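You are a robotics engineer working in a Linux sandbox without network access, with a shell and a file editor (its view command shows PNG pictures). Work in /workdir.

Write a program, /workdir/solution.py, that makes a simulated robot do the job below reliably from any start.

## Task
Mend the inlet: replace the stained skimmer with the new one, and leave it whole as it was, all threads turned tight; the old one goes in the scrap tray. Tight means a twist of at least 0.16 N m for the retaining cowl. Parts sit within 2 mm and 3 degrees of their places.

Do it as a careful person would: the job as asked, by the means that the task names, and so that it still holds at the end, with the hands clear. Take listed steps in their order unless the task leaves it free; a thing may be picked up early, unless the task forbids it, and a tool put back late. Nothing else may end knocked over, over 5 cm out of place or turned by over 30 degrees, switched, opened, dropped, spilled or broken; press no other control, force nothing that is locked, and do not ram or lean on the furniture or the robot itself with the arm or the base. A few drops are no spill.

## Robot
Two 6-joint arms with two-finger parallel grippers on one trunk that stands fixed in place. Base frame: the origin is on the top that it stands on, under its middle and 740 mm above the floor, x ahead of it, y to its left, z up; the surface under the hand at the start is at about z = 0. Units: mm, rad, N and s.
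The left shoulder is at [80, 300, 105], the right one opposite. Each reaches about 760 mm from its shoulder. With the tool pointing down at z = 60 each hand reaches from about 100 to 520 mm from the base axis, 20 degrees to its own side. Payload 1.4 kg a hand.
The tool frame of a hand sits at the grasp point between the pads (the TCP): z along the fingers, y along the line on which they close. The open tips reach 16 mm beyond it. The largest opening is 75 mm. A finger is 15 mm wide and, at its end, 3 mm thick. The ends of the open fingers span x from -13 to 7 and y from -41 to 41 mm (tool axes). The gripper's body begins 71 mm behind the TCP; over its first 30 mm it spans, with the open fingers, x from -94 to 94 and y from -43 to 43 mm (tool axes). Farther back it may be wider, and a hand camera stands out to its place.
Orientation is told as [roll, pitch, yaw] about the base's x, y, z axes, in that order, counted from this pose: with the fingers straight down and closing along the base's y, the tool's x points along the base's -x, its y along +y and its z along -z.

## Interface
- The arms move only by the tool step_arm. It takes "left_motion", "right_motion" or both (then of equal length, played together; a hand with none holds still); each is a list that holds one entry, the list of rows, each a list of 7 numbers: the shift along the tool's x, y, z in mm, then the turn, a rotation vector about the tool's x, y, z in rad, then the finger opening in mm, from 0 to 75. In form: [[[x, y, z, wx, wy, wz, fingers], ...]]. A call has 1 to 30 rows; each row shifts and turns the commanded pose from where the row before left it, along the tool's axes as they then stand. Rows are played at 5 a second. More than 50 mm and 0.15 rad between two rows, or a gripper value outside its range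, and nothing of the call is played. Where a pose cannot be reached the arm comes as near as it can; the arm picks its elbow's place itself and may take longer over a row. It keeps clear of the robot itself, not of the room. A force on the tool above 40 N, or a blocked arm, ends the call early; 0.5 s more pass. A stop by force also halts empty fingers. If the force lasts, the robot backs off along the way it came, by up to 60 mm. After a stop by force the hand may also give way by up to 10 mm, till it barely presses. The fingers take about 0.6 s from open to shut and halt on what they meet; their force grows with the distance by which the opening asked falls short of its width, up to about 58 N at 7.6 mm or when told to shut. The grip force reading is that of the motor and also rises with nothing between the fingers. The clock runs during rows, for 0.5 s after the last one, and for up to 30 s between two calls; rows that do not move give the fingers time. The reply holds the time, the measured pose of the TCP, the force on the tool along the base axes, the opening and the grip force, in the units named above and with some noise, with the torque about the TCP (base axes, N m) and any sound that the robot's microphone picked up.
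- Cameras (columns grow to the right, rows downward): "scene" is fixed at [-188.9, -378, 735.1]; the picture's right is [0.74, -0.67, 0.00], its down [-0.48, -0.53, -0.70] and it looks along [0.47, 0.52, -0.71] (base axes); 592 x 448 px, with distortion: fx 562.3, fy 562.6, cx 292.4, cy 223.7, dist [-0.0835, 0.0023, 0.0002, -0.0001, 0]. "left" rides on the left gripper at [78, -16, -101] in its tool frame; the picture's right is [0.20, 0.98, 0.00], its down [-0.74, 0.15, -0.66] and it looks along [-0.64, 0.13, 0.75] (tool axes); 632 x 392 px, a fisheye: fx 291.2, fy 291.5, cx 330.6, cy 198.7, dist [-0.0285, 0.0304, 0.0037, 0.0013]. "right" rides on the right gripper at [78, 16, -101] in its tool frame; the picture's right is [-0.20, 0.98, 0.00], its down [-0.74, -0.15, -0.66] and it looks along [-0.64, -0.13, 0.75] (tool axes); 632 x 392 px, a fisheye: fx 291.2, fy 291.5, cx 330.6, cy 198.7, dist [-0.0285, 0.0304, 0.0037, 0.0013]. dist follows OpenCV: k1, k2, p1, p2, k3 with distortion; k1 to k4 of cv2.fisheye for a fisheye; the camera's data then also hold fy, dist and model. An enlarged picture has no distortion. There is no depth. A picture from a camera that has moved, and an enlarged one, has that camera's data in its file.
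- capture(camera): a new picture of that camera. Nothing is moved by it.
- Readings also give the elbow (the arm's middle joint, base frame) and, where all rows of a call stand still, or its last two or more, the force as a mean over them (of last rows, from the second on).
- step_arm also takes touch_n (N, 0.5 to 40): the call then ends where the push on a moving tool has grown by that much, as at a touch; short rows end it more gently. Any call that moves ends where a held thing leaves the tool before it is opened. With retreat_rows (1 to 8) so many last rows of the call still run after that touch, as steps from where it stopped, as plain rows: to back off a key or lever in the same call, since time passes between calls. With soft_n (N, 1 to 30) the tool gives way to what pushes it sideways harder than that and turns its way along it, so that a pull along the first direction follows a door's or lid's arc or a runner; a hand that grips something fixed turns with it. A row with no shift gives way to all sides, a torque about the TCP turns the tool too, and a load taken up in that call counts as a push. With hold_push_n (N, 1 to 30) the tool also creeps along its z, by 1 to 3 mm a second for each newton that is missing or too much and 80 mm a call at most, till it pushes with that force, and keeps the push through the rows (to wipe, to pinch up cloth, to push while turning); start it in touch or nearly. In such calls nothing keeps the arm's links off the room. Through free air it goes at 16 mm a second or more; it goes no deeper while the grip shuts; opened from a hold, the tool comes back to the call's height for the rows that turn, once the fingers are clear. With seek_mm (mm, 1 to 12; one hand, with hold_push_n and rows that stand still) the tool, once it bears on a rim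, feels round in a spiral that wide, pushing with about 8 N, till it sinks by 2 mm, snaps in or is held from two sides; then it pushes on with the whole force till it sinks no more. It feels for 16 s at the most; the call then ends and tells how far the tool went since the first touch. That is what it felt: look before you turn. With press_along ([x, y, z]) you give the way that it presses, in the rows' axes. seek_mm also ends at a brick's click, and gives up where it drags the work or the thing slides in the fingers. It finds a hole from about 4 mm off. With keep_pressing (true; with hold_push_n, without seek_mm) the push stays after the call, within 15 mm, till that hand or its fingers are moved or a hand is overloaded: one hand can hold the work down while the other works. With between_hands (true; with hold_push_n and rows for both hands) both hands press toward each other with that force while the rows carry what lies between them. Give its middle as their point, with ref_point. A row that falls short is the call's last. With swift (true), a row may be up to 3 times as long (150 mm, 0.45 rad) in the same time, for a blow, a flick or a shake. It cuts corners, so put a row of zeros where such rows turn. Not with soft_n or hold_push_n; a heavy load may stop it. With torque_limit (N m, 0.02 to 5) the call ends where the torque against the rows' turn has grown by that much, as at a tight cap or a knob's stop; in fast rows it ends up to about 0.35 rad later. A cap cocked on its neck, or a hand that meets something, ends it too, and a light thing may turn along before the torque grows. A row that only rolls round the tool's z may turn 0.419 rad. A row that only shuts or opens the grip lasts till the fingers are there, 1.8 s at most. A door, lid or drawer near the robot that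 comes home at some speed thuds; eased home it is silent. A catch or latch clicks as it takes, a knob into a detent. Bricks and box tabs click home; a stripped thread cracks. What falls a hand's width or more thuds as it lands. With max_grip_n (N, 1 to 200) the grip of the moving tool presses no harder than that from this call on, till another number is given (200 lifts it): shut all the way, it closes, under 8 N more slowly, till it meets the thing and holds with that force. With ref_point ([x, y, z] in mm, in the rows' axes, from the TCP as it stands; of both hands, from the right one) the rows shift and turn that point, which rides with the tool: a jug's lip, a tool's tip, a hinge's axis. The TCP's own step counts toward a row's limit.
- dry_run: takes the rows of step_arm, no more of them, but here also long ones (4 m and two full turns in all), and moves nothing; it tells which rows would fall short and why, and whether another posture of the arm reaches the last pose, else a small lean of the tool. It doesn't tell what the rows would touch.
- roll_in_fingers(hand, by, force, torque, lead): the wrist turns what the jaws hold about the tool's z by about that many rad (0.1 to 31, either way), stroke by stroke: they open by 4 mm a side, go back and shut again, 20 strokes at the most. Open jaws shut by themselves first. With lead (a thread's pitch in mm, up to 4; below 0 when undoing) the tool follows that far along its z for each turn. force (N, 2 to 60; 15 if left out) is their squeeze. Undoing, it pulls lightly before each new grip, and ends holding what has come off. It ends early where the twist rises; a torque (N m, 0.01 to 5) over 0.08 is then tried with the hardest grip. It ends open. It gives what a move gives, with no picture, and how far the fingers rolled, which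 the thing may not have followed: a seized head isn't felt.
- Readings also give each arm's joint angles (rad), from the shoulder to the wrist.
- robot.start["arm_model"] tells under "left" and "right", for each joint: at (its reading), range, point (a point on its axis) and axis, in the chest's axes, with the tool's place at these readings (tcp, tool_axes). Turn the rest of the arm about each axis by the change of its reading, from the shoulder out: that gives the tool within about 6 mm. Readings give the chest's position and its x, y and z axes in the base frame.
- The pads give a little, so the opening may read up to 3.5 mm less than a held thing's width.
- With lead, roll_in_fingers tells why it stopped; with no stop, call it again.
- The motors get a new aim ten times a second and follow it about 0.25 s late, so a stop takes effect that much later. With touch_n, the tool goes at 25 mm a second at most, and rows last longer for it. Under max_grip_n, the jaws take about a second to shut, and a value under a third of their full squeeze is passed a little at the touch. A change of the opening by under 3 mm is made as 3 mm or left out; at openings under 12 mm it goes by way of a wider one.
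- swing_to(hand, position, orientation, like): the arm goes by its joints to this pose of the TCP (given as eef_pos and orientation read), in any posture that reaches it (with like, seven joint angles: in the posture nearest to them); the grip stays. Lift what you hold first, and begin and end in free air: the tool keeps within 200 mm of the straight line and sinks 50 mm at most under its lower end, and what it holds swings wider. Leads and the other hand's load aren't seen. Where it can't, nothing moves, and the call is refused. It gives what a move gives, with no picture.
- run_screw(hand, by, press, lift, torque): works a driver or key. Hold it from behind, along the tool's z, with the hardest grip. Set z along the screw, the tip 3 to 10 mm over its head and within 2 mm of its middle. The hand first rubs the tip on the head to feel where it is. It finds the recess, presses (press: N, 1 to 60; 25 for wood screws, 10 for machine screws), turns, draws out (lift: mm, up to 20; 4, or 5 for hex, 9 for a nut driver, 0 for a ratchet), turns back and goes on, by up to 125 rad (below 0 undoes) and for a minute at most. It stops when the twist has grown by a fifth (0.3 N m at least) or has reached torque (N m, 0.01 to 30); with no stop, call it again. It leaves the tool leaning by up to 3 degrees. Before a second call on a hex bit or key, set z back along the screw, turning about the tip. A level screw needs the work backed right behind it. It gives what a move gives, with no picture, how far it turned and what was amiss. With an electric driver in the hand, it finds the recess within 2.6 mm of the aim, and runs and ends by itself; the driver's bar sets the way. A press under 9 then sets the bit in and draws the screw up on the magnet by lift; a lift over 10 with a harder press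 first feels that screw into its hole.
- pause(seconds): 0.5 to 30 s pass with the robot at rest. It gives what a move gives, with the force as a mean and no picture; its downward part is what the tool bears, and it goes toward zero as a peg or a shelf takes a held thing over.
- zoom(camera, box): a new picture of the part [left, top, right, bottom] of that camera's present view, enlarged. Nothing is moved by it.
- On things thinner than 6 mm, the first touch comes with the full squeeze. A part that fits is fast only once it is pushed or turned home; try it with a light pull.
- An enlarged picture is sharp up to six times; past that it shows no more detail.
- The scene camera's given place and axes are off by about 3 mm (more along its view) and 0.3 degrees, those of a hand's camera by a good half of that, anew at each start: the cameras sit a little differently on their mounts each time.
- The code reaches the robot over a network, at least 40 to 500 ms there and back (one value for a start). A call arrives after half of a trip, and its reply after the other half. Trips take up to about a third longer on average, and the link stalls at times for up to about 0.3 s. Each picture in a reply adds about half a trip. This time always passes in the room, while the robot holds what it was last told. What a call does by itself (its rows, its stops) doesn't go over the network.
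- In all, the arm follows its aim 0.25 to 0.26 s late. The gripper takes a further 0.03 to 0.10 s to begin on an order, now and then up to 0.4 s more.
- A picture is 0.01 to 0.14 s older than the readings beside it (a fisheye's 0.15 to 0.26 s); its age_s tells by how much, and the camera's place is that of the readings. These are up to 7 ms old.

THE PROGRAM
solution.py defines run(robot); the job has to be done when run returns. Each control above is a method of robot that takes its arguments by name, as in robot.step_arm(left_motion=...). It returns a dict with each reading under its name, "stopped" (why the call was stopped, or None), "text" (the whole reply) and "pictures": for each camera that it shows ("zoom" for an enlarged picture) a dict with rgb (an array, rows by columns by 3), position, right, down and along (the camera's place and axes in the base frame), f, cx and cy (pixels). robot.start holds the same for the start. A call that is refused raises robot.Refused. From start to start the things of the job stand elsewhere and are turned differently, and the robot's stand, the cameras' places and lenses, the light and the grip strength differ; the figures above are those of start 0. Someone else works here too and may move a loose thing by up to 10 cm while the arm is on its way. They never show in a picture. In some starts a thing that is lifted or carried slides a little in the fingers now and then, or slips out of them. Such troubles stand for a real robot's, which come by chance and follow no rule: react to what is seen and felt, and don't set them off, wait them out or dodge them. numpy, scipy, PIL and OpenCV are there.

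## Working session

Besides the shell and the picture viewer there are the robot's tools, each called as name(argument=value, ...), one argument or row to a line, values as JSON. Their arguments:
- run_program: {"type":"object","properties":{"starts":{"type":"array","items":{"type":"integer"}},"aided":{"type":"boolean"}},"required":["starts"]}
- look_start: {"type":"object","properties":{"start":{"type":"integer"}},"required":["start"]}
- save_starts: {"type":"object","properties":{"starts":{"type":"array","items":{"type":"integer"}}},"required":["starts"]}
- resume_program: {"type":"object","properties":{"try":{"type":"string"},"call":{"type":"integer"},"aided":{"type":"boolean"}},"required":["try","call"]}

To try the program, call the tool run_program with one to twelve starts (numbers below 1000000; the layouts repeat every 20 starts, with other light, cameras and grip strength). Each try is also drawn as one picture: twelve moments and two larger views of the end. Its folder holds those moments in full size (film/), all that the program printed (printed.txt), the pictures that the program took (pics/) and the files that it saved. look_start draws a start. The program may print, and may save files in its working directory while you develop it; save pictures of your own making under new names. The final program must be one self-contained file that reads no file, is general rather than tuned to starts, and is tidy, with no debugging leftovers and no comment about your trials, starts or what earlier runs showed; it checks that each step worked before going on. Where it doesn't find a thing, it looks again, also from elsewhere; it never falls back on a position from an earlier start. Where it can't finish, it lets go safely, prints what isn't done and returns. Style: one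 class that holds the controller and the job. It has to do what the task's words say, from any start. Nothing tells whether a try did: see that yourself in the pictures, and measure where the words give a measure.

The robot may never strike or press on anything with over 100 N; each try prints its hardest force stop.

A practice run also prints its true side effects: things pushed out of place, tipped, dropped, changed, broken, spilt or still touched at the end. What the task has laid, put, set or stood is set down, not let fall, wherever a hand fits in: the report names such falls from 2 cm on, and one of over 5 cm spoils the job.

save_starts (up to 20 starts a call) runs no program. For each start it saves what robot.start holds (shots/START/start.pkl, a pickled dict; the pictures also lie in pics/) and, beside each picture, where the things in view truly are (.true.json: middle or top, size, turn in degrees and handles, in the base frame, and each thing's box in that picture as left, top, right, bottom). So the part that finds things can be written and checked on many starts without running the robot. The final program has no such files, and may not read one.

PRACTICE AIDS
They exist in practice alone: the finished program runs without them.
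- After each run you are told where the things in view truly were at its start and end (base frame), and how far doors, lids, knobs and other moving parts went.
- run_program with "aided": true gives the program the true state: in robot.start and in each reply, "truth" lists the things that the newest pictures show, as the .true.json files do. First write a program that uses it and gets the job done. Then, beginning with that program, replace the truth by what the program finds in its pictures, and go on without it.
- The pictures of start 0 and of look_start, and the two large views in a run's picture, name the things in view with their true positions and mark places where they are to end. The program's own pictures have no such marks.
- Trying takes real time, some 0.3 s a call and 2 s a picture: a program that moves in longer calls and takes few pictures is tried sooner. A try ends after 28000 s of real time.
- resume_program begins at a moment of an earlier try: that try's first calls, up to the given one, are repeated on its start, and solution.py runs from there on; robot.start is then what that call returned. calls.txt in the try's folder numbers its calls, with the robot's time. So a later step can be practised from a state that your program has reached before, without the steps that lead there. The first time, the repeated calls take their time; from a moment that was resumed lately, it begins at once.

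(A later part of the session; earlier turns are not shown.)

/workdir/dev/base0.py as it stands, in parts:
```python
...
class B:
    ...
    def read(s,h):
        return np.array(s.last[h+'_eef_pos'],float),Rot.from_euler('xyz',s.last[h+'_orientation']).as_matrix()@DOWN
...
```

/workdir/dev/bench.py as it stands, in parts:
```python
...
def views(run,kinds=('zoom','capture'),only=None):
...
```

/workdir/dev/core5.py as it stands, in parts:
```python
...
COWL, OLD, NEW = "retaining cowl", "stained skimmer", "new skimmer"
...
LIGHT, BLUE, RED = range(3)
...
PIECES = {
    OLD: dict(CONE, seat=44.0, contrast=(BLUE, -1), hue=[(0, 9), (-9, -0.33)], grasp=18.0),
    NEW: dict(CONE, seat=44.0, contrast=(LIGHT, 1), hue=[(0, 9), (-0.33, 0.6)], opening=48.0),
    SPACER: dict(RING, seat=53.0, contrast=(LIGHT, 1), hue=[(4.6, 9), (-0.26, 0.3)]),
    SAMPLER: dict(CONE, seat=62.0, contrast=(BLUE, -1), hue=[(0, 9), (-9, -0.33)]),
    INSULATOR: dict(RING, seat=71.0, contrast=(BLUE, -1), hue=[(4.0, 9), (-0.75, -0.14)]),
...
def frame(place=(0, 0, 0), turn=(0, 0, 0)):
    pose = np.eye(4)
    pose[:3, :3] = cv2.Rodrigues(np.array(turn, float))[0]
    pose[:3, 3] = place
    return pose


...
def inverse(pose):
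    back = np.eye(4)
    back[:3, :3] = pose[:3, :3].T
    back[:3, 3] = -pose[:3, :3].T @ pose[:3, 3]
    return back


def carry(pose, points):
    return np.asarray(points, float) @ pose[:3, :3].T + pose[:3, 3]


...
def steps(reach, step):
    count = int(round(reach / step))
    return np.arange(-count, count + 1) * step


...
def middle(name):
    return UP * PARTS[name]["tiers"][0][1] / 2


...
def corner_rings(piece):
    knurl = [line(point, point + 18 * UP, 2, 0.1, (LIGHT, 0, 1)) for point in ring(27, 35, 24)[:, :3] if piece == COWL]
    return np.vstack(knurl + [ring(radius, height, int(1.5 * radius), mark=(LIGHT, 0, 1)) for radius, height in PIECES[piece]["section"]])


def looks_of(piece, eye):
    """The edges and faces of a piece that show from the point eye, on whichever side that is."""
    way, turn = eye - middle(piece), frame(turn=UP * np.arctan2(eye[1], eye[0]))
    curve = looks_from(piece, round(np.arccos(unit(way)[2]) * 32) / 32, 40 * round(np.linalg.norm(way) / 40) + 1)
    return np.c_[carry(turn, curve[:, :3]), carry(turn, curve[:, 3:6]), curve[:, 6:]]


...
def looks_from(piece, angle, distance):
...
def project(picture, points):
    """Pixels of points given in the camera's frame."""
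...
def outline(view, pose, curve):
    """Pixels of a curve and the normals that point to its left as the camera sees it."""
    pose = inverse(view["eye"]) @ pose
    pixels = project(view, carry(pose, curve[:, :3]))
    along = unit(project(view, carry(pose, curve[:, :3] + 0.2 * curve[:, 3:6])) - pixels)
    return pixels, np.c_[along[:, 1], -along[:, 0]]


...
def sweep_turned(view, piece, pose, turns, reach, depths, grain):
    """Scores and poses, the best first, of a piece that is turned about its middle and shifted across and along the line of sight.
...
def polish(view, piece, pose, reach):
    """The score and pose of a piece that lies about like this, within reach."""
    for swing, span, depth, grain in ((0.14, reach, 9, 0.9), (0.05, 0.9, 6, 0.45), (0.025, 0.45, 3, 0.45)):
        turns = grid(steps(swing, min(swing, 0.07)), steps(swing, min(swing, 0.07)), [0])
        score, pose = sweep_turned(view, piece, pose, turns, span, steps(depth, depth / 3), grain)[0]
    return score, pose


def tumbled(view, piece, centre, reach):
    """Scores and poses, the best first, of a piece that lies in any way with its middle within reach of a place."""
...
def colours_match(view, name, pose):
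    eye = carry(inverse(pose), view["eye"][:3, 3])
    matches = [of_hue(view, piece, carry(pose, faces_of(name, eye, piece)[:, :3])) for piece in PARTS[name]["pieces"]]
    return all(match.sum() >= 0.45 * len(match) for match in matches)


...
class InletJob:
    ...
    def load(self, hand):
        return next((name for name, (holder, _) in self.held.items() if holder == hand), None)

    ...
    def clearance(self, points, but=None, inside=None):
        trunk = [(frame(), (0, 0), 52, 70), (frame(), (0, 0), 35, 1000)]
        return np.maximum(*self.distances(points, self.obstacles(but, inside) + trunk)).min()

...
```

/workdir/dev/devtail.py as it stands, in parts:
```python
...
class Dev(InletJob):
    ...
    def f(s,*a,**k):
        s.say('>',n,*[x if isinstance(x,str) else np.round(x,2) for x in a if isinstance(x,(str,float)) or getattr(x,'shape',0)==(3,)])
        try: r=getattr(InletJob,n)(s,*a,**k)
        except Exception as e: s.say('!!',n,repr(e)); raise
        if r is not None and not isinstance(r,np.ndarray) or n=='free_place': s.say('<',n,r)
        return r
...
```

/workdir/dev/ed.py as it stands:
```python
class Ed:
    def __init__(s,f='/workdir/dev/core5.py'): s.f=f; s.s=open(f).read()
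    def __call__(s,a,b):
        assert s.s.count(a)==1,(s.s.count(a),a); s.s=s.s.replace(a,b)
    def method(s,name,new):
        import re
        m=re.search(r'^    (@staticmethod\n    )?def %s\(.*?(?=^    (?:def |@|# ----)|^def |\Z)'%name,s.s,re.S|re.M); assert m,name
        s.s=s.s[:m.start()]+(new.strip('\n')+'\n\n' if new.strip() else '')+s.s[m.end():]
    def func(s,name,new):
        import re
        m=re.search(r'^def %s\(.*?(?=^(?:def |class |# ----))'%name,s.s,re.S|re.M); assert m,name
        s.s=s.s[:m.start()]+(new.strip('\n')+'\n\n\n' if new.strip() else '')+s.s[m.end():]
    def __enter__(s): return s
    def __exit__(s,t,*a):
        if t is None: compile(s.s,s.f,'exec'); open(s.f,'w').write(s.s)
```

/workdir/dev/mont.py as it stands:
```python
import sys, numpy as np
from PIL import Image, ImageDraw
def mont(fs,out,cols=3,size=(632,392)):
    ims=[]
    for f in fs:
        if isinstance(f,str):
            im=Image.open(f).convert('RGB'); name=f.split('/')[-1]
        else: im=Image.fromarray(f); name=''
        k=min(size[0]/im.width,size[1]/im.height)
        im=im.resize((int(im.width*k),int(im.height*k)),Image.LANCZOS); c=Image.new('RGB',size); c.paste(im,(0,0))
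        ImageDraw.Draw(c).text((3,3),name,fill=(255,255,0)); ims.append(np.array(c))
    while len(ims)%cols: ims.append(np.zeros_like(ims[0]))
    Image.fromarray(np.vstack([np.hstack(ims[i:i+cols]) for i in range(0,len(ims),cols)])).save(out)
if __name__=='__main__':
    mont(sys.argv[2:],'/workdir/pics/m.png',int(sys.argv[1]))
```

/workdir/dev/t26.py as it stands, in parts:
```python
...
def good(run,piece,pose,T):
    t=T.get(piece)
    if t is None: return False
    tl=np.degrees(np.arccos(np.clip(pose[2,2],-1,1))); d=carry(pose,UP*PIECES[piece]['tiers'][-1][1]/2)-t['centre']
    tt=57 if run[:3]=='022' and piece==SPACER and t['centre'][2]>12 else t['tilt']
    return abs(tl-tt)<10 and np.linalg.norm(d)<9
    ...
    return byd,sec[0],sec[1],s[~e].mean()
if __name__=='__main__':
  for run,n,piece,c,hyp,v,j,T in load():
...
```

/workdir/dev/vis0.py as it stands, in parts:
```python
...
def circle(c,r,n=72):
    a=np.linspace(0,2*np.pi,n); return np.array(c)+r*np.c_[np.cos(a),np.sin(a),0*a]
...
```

View /workdir/pics/m.png

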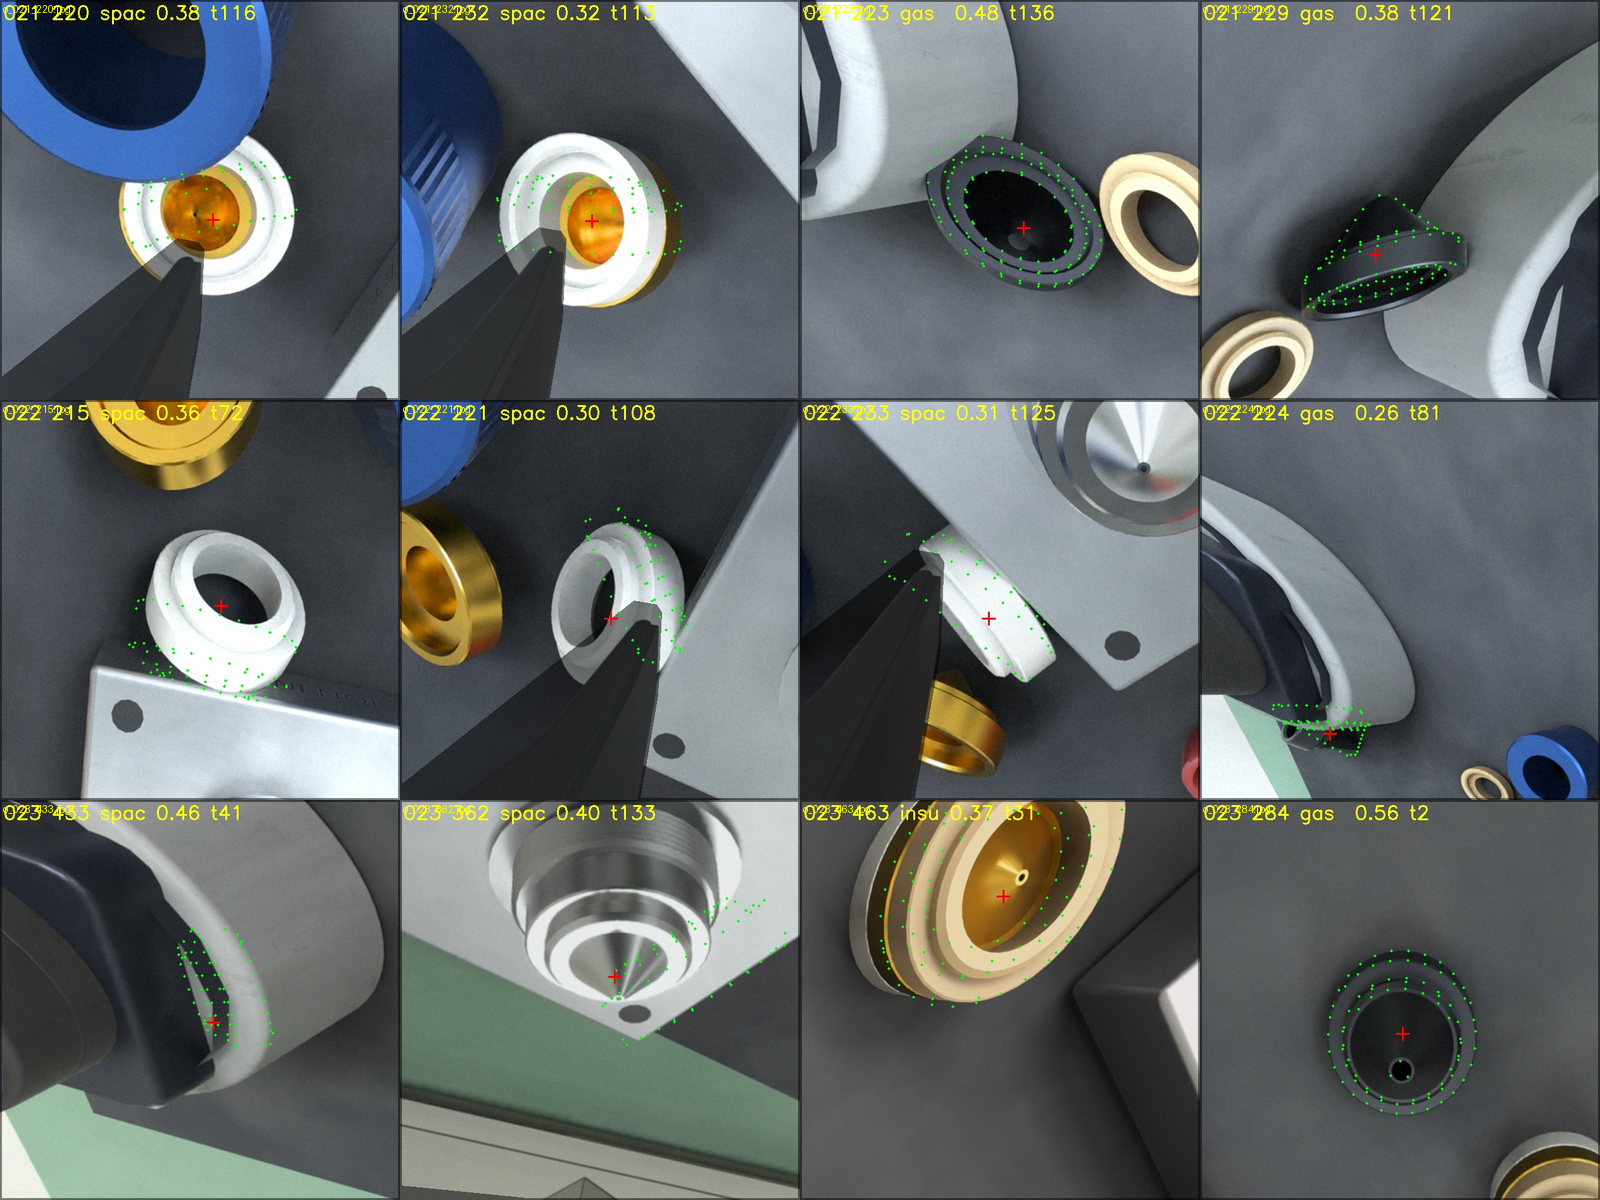

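```bash
cd /workdir/dev; export OMP_NUM_THREADS=1; cat > t29.py <<'E'
# variants of the matcher: python3 t29.py 'a=>b' ...
import sys,re,types,time,pickle
from multiprocessing import Pool
src=open('/workdir/dev/core5.py').read()
for a in sys.argv[1:]:
    x,y=a.split('=>'); assert src.count(x)==1,(src.count(x),x); src=src.replace(x,y)
M=types.ModuleType('core5'); exec(src,M.__dict__); sys.modules['core5']=M
from t26 import *
TRUE={'021':[214,220,222,223,226,228,229,232],'022':[215,221,222,223,227,228,229,233,255,258,261],'023':[284]}
FALSE={'023':[269,273,278,283,334,335,338,360,362,383,407,408,433,455,458,460,463],'022':[224]}
L=[x for x in load() if x[1] in TRUE.get(x[0][:3],[])+FALSE.get(x[0][:3],[])]
def job(i):
    run,n,piece,c,hyp,v,j,T=L[i]; t0=time.time(); h=tumbled(v,piece,c,12.); dt=time.time()-t0
    return [(good(run,piece,p,T),s,np.degrees(np.arccos(p[2,2])),j.clearance(carry(p,corner_rings(piece)[:,:3]),piece),colours_match(v,piece,p)) for s,p in h],dt
if __name__=='__main__':
  R=Pool(2).map(job,range(len(L)),1); print('time %.1f'%np.mean([r[1] for r in R])); t=[]; f=[]
  for x,(rows,dt) in zip(L,R):
    g=[r for r in rows if r[0]]; b=[r for r in rows if not r[0] and r[-1]]
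    if x[1] in TRUE.get(x[0][:3],[]): t.append('%d%s %s/%s'%(x[1],x[2][:2],'%.2f'%g[0][1] if g else '--','%.2f(%d)'%b[0][1:3] if b else '--'))
    else: f.append('%d %s'%(x[1],'%.2f[%d]'%(b[0][1],b[0][3]) if b else '--'))
  print('  '.join(t)); print('  '.join(f))
E
D='[-12, 0, 12]=>[-8, 0, 8]'
S='    if PIECES[piece]["contrast"][0] == BLUE:=>    if piece not in (GAS, NEW):'
S2='curve[rim, 6], curve[rim, 7] = BLUE,=>curve[rim, 6], curve[rim, 7] = PIECES[piece]["contrast"][0],'
python3 t29.py "$D"; python3 t29.py "$D" "$S" "$S2";  python3 t29.py "$D" "$S" "$S2" 'score = (means[0] + np.sort(means[2:], axis=0)[1]) / 2 - means[1]=>score = (means[0] + np.sort(means[2:], axis=0)[1]) / 2 * 1.25 * edge.sum() / (edge.sum() + 50) - means[1]'; python3 -c "
from core5 import *
for p in (SPACER,SAMPLER,GAS,COWL): print(p,[((looks_from(p,a,161)[:,8]>0).sum(),(looks_from(p,a,161)[:,8]<0).sum()) for a in (0,.5,1,1.3,1.57,1.9,2.4,3.1)])"
```

```text
time 1.9
214sp --/0.45(35)  220sp --/0.38(115)  222in 0.57/0.30(177)  223ga --/0.48(135)  226sp 0.52/0.43(43)  228in 0.63/0.31(178)  229ga --/0.39(121)  232sp --/0.37(36)  215sp --/0.33(72)  221sp --/0.31(110)  222sa 0.46/0.33(138)  223in 0.62/0.39(2)  227sp 0.38/0.38(82)  228sa 0.63/0.35(34)  229in 0.63/0.37(124)  233sp --/0.33(124)  255re 0.55/0.37(105)  258re 0.55/0.24(111)  261re 0.64/0.43(82)  284ga 0.55/0.47(176)
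224 0.27[-13]  269 0.33[-22]  273 0.20[-13]  278 0.30[-3]  283 0.28[-20]  334 0.38[-8]  335 0.38[-12]  338 0.39[-2]  360 0.31[11]  362 0.37[-7]  383 0.27[0]  407 0.38[-12]  408 0.36[-12]  433 0.47[-13]  455 0.33[-5]  458 0.26[5]  460 0.36[-5]  463 0.23[24]
time 2.1
214sp 0.52/0.42(33)  220sp 0.27/0.37(25)  222in 0.57/0.30(177)  223ga --/0.48(135)  226sp 0.55/0.40(40)  228in 0.63/0.31(178)  229ga --/0.39(121)  232sp 0.39/0.40(21)  215sp --/0.24(77)  221sp --/0.23(73)  222sa 0.46/0.33(138)  223in 0.62/0.39(2)  227sp 0.52/0.33(126)  228sa 0.63/0.35(34)  229in 0.63/0.37(124)  233sp --/0.31(123)  255re 0.55/0.37(105)  258re 0.55/0.24(111)  261re 0.64/0.43(82)  284ga 0.55/0.47(176)
224 0.27[-13]  269 0.25[-13]  273 0.20[-13]  278 0.30[-3]  283 0.28[-20]  334 0.38[-15]  335 0.29[-13]  338 0.34[-5]  360 0.31[11]  362 0.26[-3]  383 0.25[-1]  407 0.29[-13]  408 0.27[-7]  433 0.39[-18]  455 0.29[-9]  458 0.23[6]  460 0.31[-4]  463 0.23[24]
time 1.6
214sp 0.43/0.32(33)  220sp 0.25/0.28(37)  222in 0.47/0.21(177)  223ga --/0.36(139)  226sp 0.38/0.27(40)  228in 0.51/0.12(99)  229ga --/0.25(121)  232sp 0.38/0.32(22)  215sp --/0.13(71)  221sp --/0.11(76)  222sa 0.33/0.17(40)  223in 0.52/0.29(2)  227sp 0.37/0.26(126)  228sa 0.50/0.23(135)  229in 0.52/0.28(124)  233sp --/0.17(56)  255re 0.49/0.32(74)  258re 0.52/0.21(107)  261re 0.58/0.40(77)  284ga 0.37/0.38(176)
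224 0.17[-2]  269 0.18[-13]  273 0.11[-23]  278 0.05[-16]  283 0.16[-20]  334 0.16[-6]  335 0.18[16]  338 0.18[-1]  360 0.21[11]  362 0.17[-4]  383 0.15[-9]  407 0.19[-14]  408 0.15[-11]  433 0.28[-15]  455 0.16[7]  458 0.16[14]  460 0.17[-3]  463 0.16[18]
spacer ring [(np.int64(78), np.int64(45)), (np.int64(102), np.int64(62)), (np.int64(94), np.int64(66)), (np.int64(74), np.int64(34)), (np.int64(37), np.int64(26)), (np.int64(87), np.int64(44)), (np.int64(111), np.int64(79)), (np.int64(98), np.int64(42))]
sampling cone [(np.int64(77), np.int64(76)), (np.int64(96), np.int64(80)), (np.int64(87), np.int64(80)), (np.int64(74), np.int64(34)), (np.int64(43), np.int64(34)), (np.int64(90), np.int64(63)), (np.int64(107), np.int64(90)), (np.int64(96), np.int64(68))]
gas cone [(np.int64(65), np.int64(72)), (np.int64(84), np.int64(66)), (np.int64(77), np.int64(65)), (np.int64(68), np.int64(43)), (np.int64(50), np.int64(39)), (np.int64(98), np.int64(55)), (np.int64(110), np.int64(89)), (np.int64(102), np.int64(77))]
retaining cowl [(np.int64(134), np.int64(60)), (np.int64(184), np.int64(183)), (np.int64(177), np.int64(207)), (np.int64(157), np.int64(109)), (np.int64(112), np.int64(99)), (np.int64(139), np.int64(113)), (np.int64(170), np.int64(246)), (np.int64(130), np.int64(106))]
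```

```bash
cd /workdir/dev; export OMP_NUM_THREADS=1; cat > /tmp/p.py <<'E'
import sys; sys.path.insert(0,'/workdir/dev')
from ed import Ed
with Ed() as rep:
    rep('[-12, 0, 12]','[-8, 0, 8]')
    rep('    if PIECES[piece]["contrast"][0] == BLUE:','    if piece not in (GAS, NEW):')
    rep('curve[rim, 6], curve[rim, 7] = BLUE,','curve[rim, 6], curve[rim, 7] = PIECES[piece]["contrast"][0],')
E
python3 /tmp/p.py; cat > t30.py <<'E'
from t26 import *
import mont
fs=[]
for run,n,piece,c,hyp,v,j,T in load():
    if (run[:3],n) in (('022',215),('021',229),('021',223),('022',221)):
        t=T[piece]; tt=np.radians(57 if piece==SPACER else t['tilt']); print(n,t['centre'],t['tilt'],c)
        turns=[tt*np.array([np.cos(a),np.sin(a),0]) for a in np.arange(0,6.28,.1)]
        r=sweep_turned(v,piece,frame(c-middle(piece)),turns,12.,steps(20,4),.9)
        for s,p in r[:2]:
            s2,p2=polish(v,piece,p,1.8); print('  %.2f %.2f'%(s,s2),(carry(p2,middle(piece))-c).round(1),np.degrees(np.arccos(p2[2,2])).round())
        for p in (r[0][1],polish(v,piece,r[0][1],1.8)[1]):
            im=v['rgb'].copy(); cur=looks_of(piece,carry(inverse(p),v['eye'][:3,3]))
            for u,k in zip(outline(v,p,cur)[0],cur): cv2.circle(im,(int(u[0]),int(u[1])),2,(255,0,0) if k[8]<0 else (0,255,0) if k[7]==0 else (0,100,255),-1)
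            u=project(v,carry(inverse(v['eye']),carry(p,middle(piece)))).astype(int); f='/tmp/o%d.jpg'%len(fs); cv2.imwrite(f,im[max(0,u[1]-170):u[1]+170,max(0,u[0]-170):u[0]+170,::-1]); fs.append(f)
mont.mont(fs,'/workdir/pics/m.png',4,(400,400))
E
python3 t30.py
```

```text
223 [ 54.26 -24.82  11.  ] 128 [ 56.26 -26.82  13.  ]
  0.27 0.44 [-3.3  0.9 -3.7] 134.0
  0.26 0.45 [-2.7  1.5 -3.1] 136.0
229 [ 54.26 -24.82  11.  ] 128 [ 56.26 -26.82  13.  ]
  0.37 0.53 [-0.2  6.8  0.3] 128.0
  0.32 0.40 [-14.2  17.5 -23. ] 121.0
215 [221.26 -23.82  19.  ] 57 [223.26 -25.82  21.  ]
  0.12 0.39 [ 0.1  1.9 -5. ] 55.0
  0.12 0.23 [  4.1   5.5 -28.5] 53.0
221 [221.26 -23.82  19.  ] 57 [223.26 -25.82  21.  ]
  0.10 0.13 [-8.4 13.8  7.9] 57.0
  0.10 0.21 [ -4.7  -7.2 -15.6] 63.0
```

View /workdir/pics/m.png

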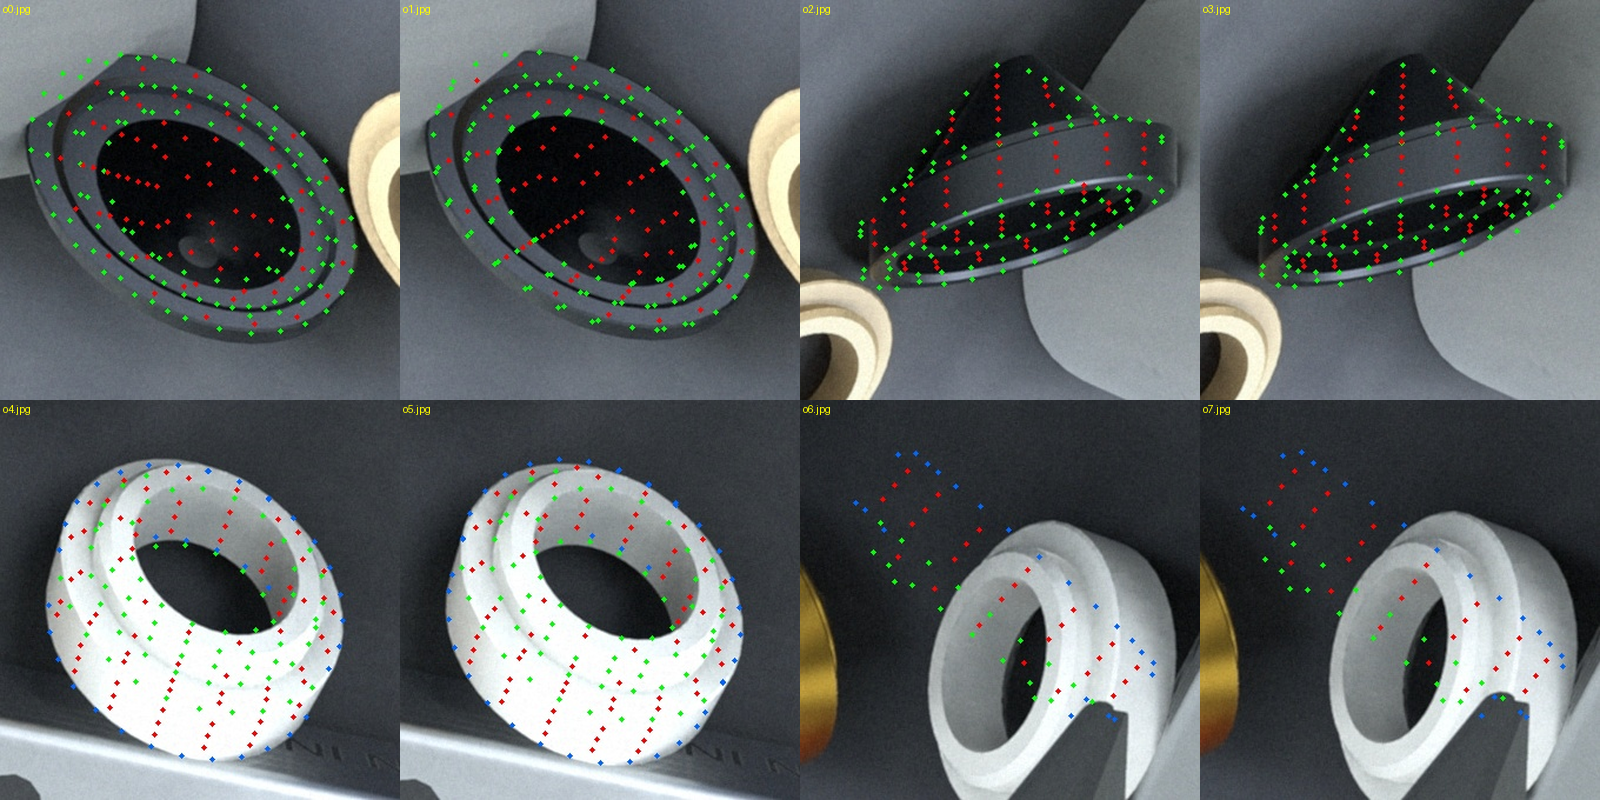

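```bash
cd /workdir/dev; export OMP_NUM_THREADS=1; 
A='score = (means[0] + np.sort(means[2:], axis=0)[1]) / 2 - means[1]'
W='weights = np.vstack([edge, ~edge, sectors]).astype(np.float32)'
W2='weights = (np.vstack([edge, ~edge, sectors]) * (1 + np.abs(curve[:, 7]))).astype(np.float32)'
python3 t29.py "$A=>score = (means[0] + np.sort(means[2:], axis=0)[1]) / 2 * 1.25 * edge.sum() / (edge.sum() + 25) - means[1] * (0.45/grain)**2" 
python3 t29.py "$A=>score = (means[0] + np.sort(means[2:], axis=0)[1]) / 2 * 1.25 * edge.sum() / (edge.sum() + 25) - means[1] * (0.45/grain)**2" "$W=>$W2"
python3 t29.py "$A=>score = (means[0] + np.sort(means[2:], axis=0)[1]) / 2 * 1.25 * edge.sum() / (edge.sum() + 25) - means[1] * (0.45/grain)" "$W=>$W2" 'len(rough) < 8=>len(rough) < 12'
python3 t29.py "$A=>score = (2*means[0] + np.sort(means[2:], axis=0)[1]) / 3 * 1.25 * edge.sum() / (edge.sum() + 25) - means[1] * (0.45/grain)" "$W=>$W2" 'len(rough) < 8=>len(rough) < 12' '[-8, 0, 8], 1.1=>[-9, -3, 3, 9], 0.9'
```

```text
time 1.6
214sp 0.53/0.42(33)  220sp --/0.34(41)  222in 0.59/0.32(177)  223ga 0.52/0.46(142)  226sp 0.52/0.36(97)  228in 0.65/0.32(178)  229ga 0.52/0.24(51)  232sp 0.42/0.37(36)  215sp 0.34/0.32(122)  221sp --/0.23(88)  222sa 0.49/0.27(39)  223in 0.65/0.38(1)  227sp 0.49/0.34(126)  228sa 0.62/0.40(152)  229in 0.65/0.37(17)  233sp 0.26/0.25(59)  255re 0.59/0.37(112)  258re 0.62/0.29(103)  261re 0.69/0.48(78)  284ga 0.53/0.50(178)
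224 0.22[-12]  269 0.21[-8]  273 0.20[-22]  278 0.26[-3]  283 0.20[-25]  334 0.40[-16]  335 0.21[4]  338 0.38[-15]  360 0.23[-3]  362 0.25[-8]  383 0.19[-9]  407 0.24[-16]  408 0.26[-16]  433 0.34[-18]  455 0.22[10]  458 0.23[14]  460 0.20[-12]  463 0.27[19]
time 2.0
214sp 0.62/0.48(31)  220sp --/0.40(23)  222in 0.61/0.36(177)  223ga 0.52/0.46(142)  226sp 0.56/0.46(97)  228in 0.65/0.35(178)  229ga 0.52/0.24(51)  232sp 0.48/0.47(157)  215sp 0.44/0.44(122)  221sp --/0.20(71)  222sa 0.52/0.32(32)  223in 0.66/0.44(1)  227sp 0.55/0.40(126)  228sa 0.67/0.40(34)  229in 0.65/0.34(1)  233sp 0.26/0.29(126)  255re 0.59/0.38(77)  258re 0.64/0.38(107)  261re 0.70/0.54(78)  284ga 0.53/0.50(178)
224 0.22[-12]  269 0.20[-20]  273 0.15[-24]  278 0.17[-5]  283 0.20[-25]  334 0.39[-15]  335 0.22[7]  338 0.38[-16]  360 0.26[-4]  362 0.26[-9]  383 0.18[-6]  407 0.31[-13]  408 0.28[-10]  433 0.37[-13]  455 0.25[8]  458 0.25[11]  460 0.26[-11]  463 0.24[14]
time 2.4
214sp 0.62/0.48(33)  220sp 0.37/0.40(23)  222in 0.61/0.36(177)  223ga 0.35/0.46(142)  226sp 0.53/0.46(97)  228in 0.65/0.36(179)  229ga 0.10/0.39(122)  232sp 0.52/0.47(157)  215sp 0.49/0.44(122)  221sp --/0.23(69)  222sa 0.51/0.32(33)  223in 0.66/0.44(1)  227sp 0.55/0.40(126)  228sa 0.67/0.42(34)  229in 0.65/0.34(1)  233sp 0.25/0.29(126)  255re 0.59/0.48(81)  258re 0.64/0.46(100)  261re 0.70/0.54(78)  284ga 0.53/0.49(176)
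224 0.23[-10]  269 0.23[-6]  273 0.13[-20]  278 0.13[-16]  283 0.23[-20]  334 0.39[-16]  335 0.26[18]  338 0.38[-16]  360 0.27[-5]  362 0.26[-9]  383 0.23[0]  407 0.31[-13]  408 0.29[-17]  433 0.37[-13]  455 0.24[7]  458 0.24[13]  460 0.27[-9]  463 0.27[20]
time 3.3
214sp 0.63/0.49(31)  220sp 0.38/0.43(32)  222in 0.62/0.37(177)  223ga 0.52/0.48(140)  226sp 0.52/0.47(97)  228in 0.66/0.36(179)  229ga 0.52/0.33(59)  232sp 0.55/0.49(28)  215sp 0.51/0.46(122)  221sp --/0.24(69)  222sa 0.52/0.33(32)  223in 0.66/0.44(0)  227sp 0.54/0.42(126)  228sa 0.67/0.43(34)  229in 0.65/0.34(1)  233sp 0.17/0.31(67)  255re 0.60/0.37(77)  258re 0.63/0.41(102)  261re 0.70/0.52(77)  284ga 0.53/0.49(176)
224 0.23[4]  269 0.26[-23]  273 0.26[-12]  278 0.16[-21]  283 0.24[-19]  334 0.40[-15]  335 0.28[17]  338 0.38[-15]  360 0.28[1]  362 0.38[-8]  383 0.25[3]  407 0.29[-18]  408 0.28[-17]  433 0.36[-14]  455 0.27[15]  458 0.26[11]  460 0.26[-9]  463 0.27[19]
```

```bash
cd /workdir/dev; export OMP_NUM_THREADS=1; cat > /tmp/p.py <<'E'
import sys; sys.path.insert(0,'/workdir/dev')
from ed import Ed
with Ed() as rep:
    rep('''        weights = np.vstack([edge, ~edge, sectors]).astype(np.float32)
        means = weights / (weights.sum(1, keepdims=True) + 1e-6) @ values
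        score = (means[0] + np.sort(means[2:], axis=0)[1]) / 2 - means[1]
''','''        weights = np.float32(np.vstack([edge, ~edge, sectors]) * (1 + np.abs(curve[:, 7])))
        edges, faces, *sides = weights / (weights.sum(1, keepdims=True) + 1e-6) @ values
        score = (2 * edges + np.sort(sides, axis=0)[1]) / (2.4 + 60 / edge.sum()) - faces * 0.45 / grain
''')
    rep('len(rough) < 8','len(rough) < 12')
    rep('[-8, 0, 8], 1.1','[-9, -3, 3, 9], 0.9')
E
python3 /tmp/p.py; python3 t29.py; cat > t31.py <<'E'
# tumbled on upright singles of the batch runs
from bench import *
import re,time
from multiprocessing import Pool
KEY={'new skimm':NEW,'stained s':OLD,'retaining':COWL}
def job(run):
    D={}; cnt={}
    for l in open(f'/workdir/runs/{run}/dev.txt'):
        m=re.match(r'#(\d+) t\d+ +fit (.{9}) ok \S+ \[(.*?)\]',l)
        if m and m[2] in KEY:
            p=np.array(m[3].split(),float); k=(m[2],round(p[2]/20),round(p[1]/60))
            if k not in cnt: cnt[k]=1; D[int(m[1])]=(KEY[m[2]],p)
    out=[]
    for n,kind,cam,j,v,T in views(run,only=lambda n:n in D):
        piece,p=D[n]
        if piece in j.held: continue
        h=tumbled(v,piece,p+middle(piece)+[3,-3,3],12.); t=[np.degrees(np.arccos(x[1][2,2])) for x in h]
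        g=[(s,a,q) for (s,q),a in zip(h,t) if a<8]; b=[(s,a) for (s,q),a in zip(h,t) if a>=14]
        out.append('%s %d %s z%.0f G %s B %.2f t%.0f'%(run,n,piece[:4],p[2],'%.2f t%.0f d%s col %d'%(g[0][0],g[0][1],(g[0][2][:3,3]-p).round(),colours_match(v,piece,g[0][2])) if g else '--',*b[0]))
    return out
if __name__=='__main__':
    for o in Pool(2).map(job,sys.argv[1:],1): print('\n'.join(o))
E
time python3 t31.py 020_start22 020_start31 020_start41 020_start42 020_start53 020_start57
```

```text
time 3.2
214sp 0.63/0.49(31)  220sp 0.38/0.43(32)  222in 0.62/0.37(177)  223ga 0.52/0.48(140)  226sp 0.52/0.47(97)  228in 0.66/0.36(179)  229ga 0.52/0.33(59)  232sp 0.55/0.49(28)  215sp 0.51/0.46(122)  221sp --/0.24(69)  222sa 0.52/0.33(32)  223in 0.66/0.44(0)  227sp 0.54/0.42(126)  228sa 0.67/0.43(34)  229in 0.65/0.34(1)  233sp 0.17/0.31(67)  255re 0.60/0.37(77)  258re 0.63/0.41(102)  261re 0.70/0.52(77)  284ga 0.53/0.49(176)
224 0.23[4]  269 0.26[-23]  273 0.26[-12]  278 0.16[-21]  283 0.24[-19]  334 0.40[-15]  335 0.28[17]  338 0.38[-15]  360 0.28[1]  362 0.38[-8]  383 0.25[3]  407 0.29[-18]  408 0.28[-17]  433 0.36[-14]  455 0.27[15]  458 0.26[11]  460 0.26[-9]  463 0.27[19]
020_start22 99 reta z1 G 0.51 t0 d[ 0.  0. -0.] col 1 B 0.34 t179
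020_start22 148 stai z3 G 0.50 t0 d[-0. -0.  0.] col 1 B 0.26 t178
020_start22 156 new  z2 G 0.64 t0 d[-0.  0.  0.] col 1 B 0.36 t129
020_start31 101 reta z0 G 0.49 t1 d[-0.  0. -0.] col 1 B 0.29 t178
020_start31 155 stai z2 G 0.34 t2 d[-0.  0.  1.] col 1 B 0.18 t133
020_start31 163 new  z3 G 0.62 t1 d[ 0.  0. -1.] col 1 B 0.37 t179
020_start31 166 new  z3 G 0.60 t0 d[-0.  0.  1.] col 1 B 0.30 t102
020_start41 103 reta z0 G 0.46 t1 d[ 0. -0. -0.] col 1 B 0.33 t179
020_start41 157 stai z1 G 0.51 t1 d[-0.  0.  0.] col 1 B 0.25 t178
020_start41 166 new  z1 G 0.66 t3 d[ 0.  0. -1.] col 1 B 0.38 t143
020_start42 104 reta z1 G 0.52 t0 d[-0.  0. -0.] col 1 B 0.38 t179
020_start42 164 stai z3 G 0.46 t1 d[-0. -0.  0.] col 1 B 0.19 t179
020_start42 172 new  z2 G 0.61 t2 d[-1. -0.  1.] col 1 B 0.39 t131
020_start53 101 reta z0 G 0.54 t1 d[ 0. -0. -0.] col 1 B 0.35 t179
020_start53 153 stai z40 G 0.39 t8 d[-1. -2. -1.] col 1 B 0.71 t31
020_start53 177 stai z2 G 0.34 t0 d[-1.  0.  1.] col 1 B 0.17 t132
020_start53 185 new  z2 G 0.58 t2 d[-0.  0. -0.] col 1 B 0.31 t74
020_start57 101 reta z0 G 0.51 t1 d[0. 0. 1.] col 1 B 0.35 t178
020_start57 151 stai z3 G 0.39 t0 d[-0.  0.  0.] col 1 B 0.14 t97
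020_start57 159 new  z3 G 0.60 t1 d[-1.  0.  1.] col 1 B 0.34 t47
real	0m44.304s
user	1m20.497s
sys	0m2.095s
```

```bash
cd /workdir/dev; export OMP_NUM_THREADS=1; sed -i 's/    if piece not in (GAS, NEW):/    if piece not in (GAS, OLD, NEW):/' core5.py; python3 t31.py 020_start22 020_start31 020_start41 020_start42 020_start53 020_start57 | grep stai; grep -n "def insist" -B2 -A32 core4.py | head -80; grep -n "def recover" -A40 core4.py | head -90
```

```text
020_start22 148 stai z3 G 0.51 t0 d[-1.  0.  1.] col 1 B 0.35 t14
020_start31 155 stai z2 G 0.39 t8 d[-1. -1. -1.] col 1 B 0.37 t15
020_start41 157 stai z1 G 0.45 t5 d[-1. -0. -1.] col 1 B 0.39 t14
020_start42 164 stai z3 G 0.54 t2 d[ 0. -0. -1.] col 1 B 0.35 t14
020_start53 153 stai z40 G -- B 0.68 t30
020_start53 177 stai z2 G 0.55 t1 d[ 0. -0. -1.] col 1 B 0.35 t15
020_start57 151 stai z3 G 0.53 t1 d[ 0. -0.  0.] col 1 B 0.37 t16
1165-        self.fit_part(hand, NEW)
1166-
1167:    def insist(self, step):
1168-        """Does a step, with further tries after trouble. A part that has slid is first put down, to be taken anew."""
1169-        for tries_left in (4, 3, 2, 1, 0):
1170-            try:
1171-                for name in list(self.held):
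1172-                    if name in self.built or not self.measure_grip(name):
1173-                        self.put_down(name)
1174-                return step()
1175-            except RuntimeError as trouble:
1176-                if not tries_left:
1177-                    raise
1178-                print(f"Trying again: {trouble}.")
1179-
1180-    def let_go(self):
1181-        for name in list(self.held) * 2:
1182-            with suppress(RuntimeError, self.robot.Refused):
1183-                if name in self.held:
1184-                    self.put_down(name)
1185-        for hand in SIDE:
1186-            with suppress(RuntimeError, self.robot.Refused):
1187-                if BLOCK in self.poses and not self.load(hand):
1188-                    self.rest(hand)
1189-
1190-    def mend(self):
1191-        plan = [("find the inlet", self.find_inlet),
1192-                ("look round with the right hand", lambda: self.survey("right")),
1193-                ("look round with the left hand", lambda: self.survey("left")),
1194-                ("take the cowl off", self.remove_cowl),
1195-                ("take the rings and cones off", lambda: self.put_aside(self.hand_at[SPARES], UPPER)),
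1196-                ("put the stained skimmer in the scrap tray", self.remove_skimmer),
1197-                ("fit the new skimmer", self.fit_skimmer),
1198-                ("fit the rings and cones", lambda: self.fit_part(self.hand_at[SPARES], UPPER)),
1199-                ("screw the cowl on tight", lambda: self.screw_cowl(self.hand_at[SPARES]))]
```

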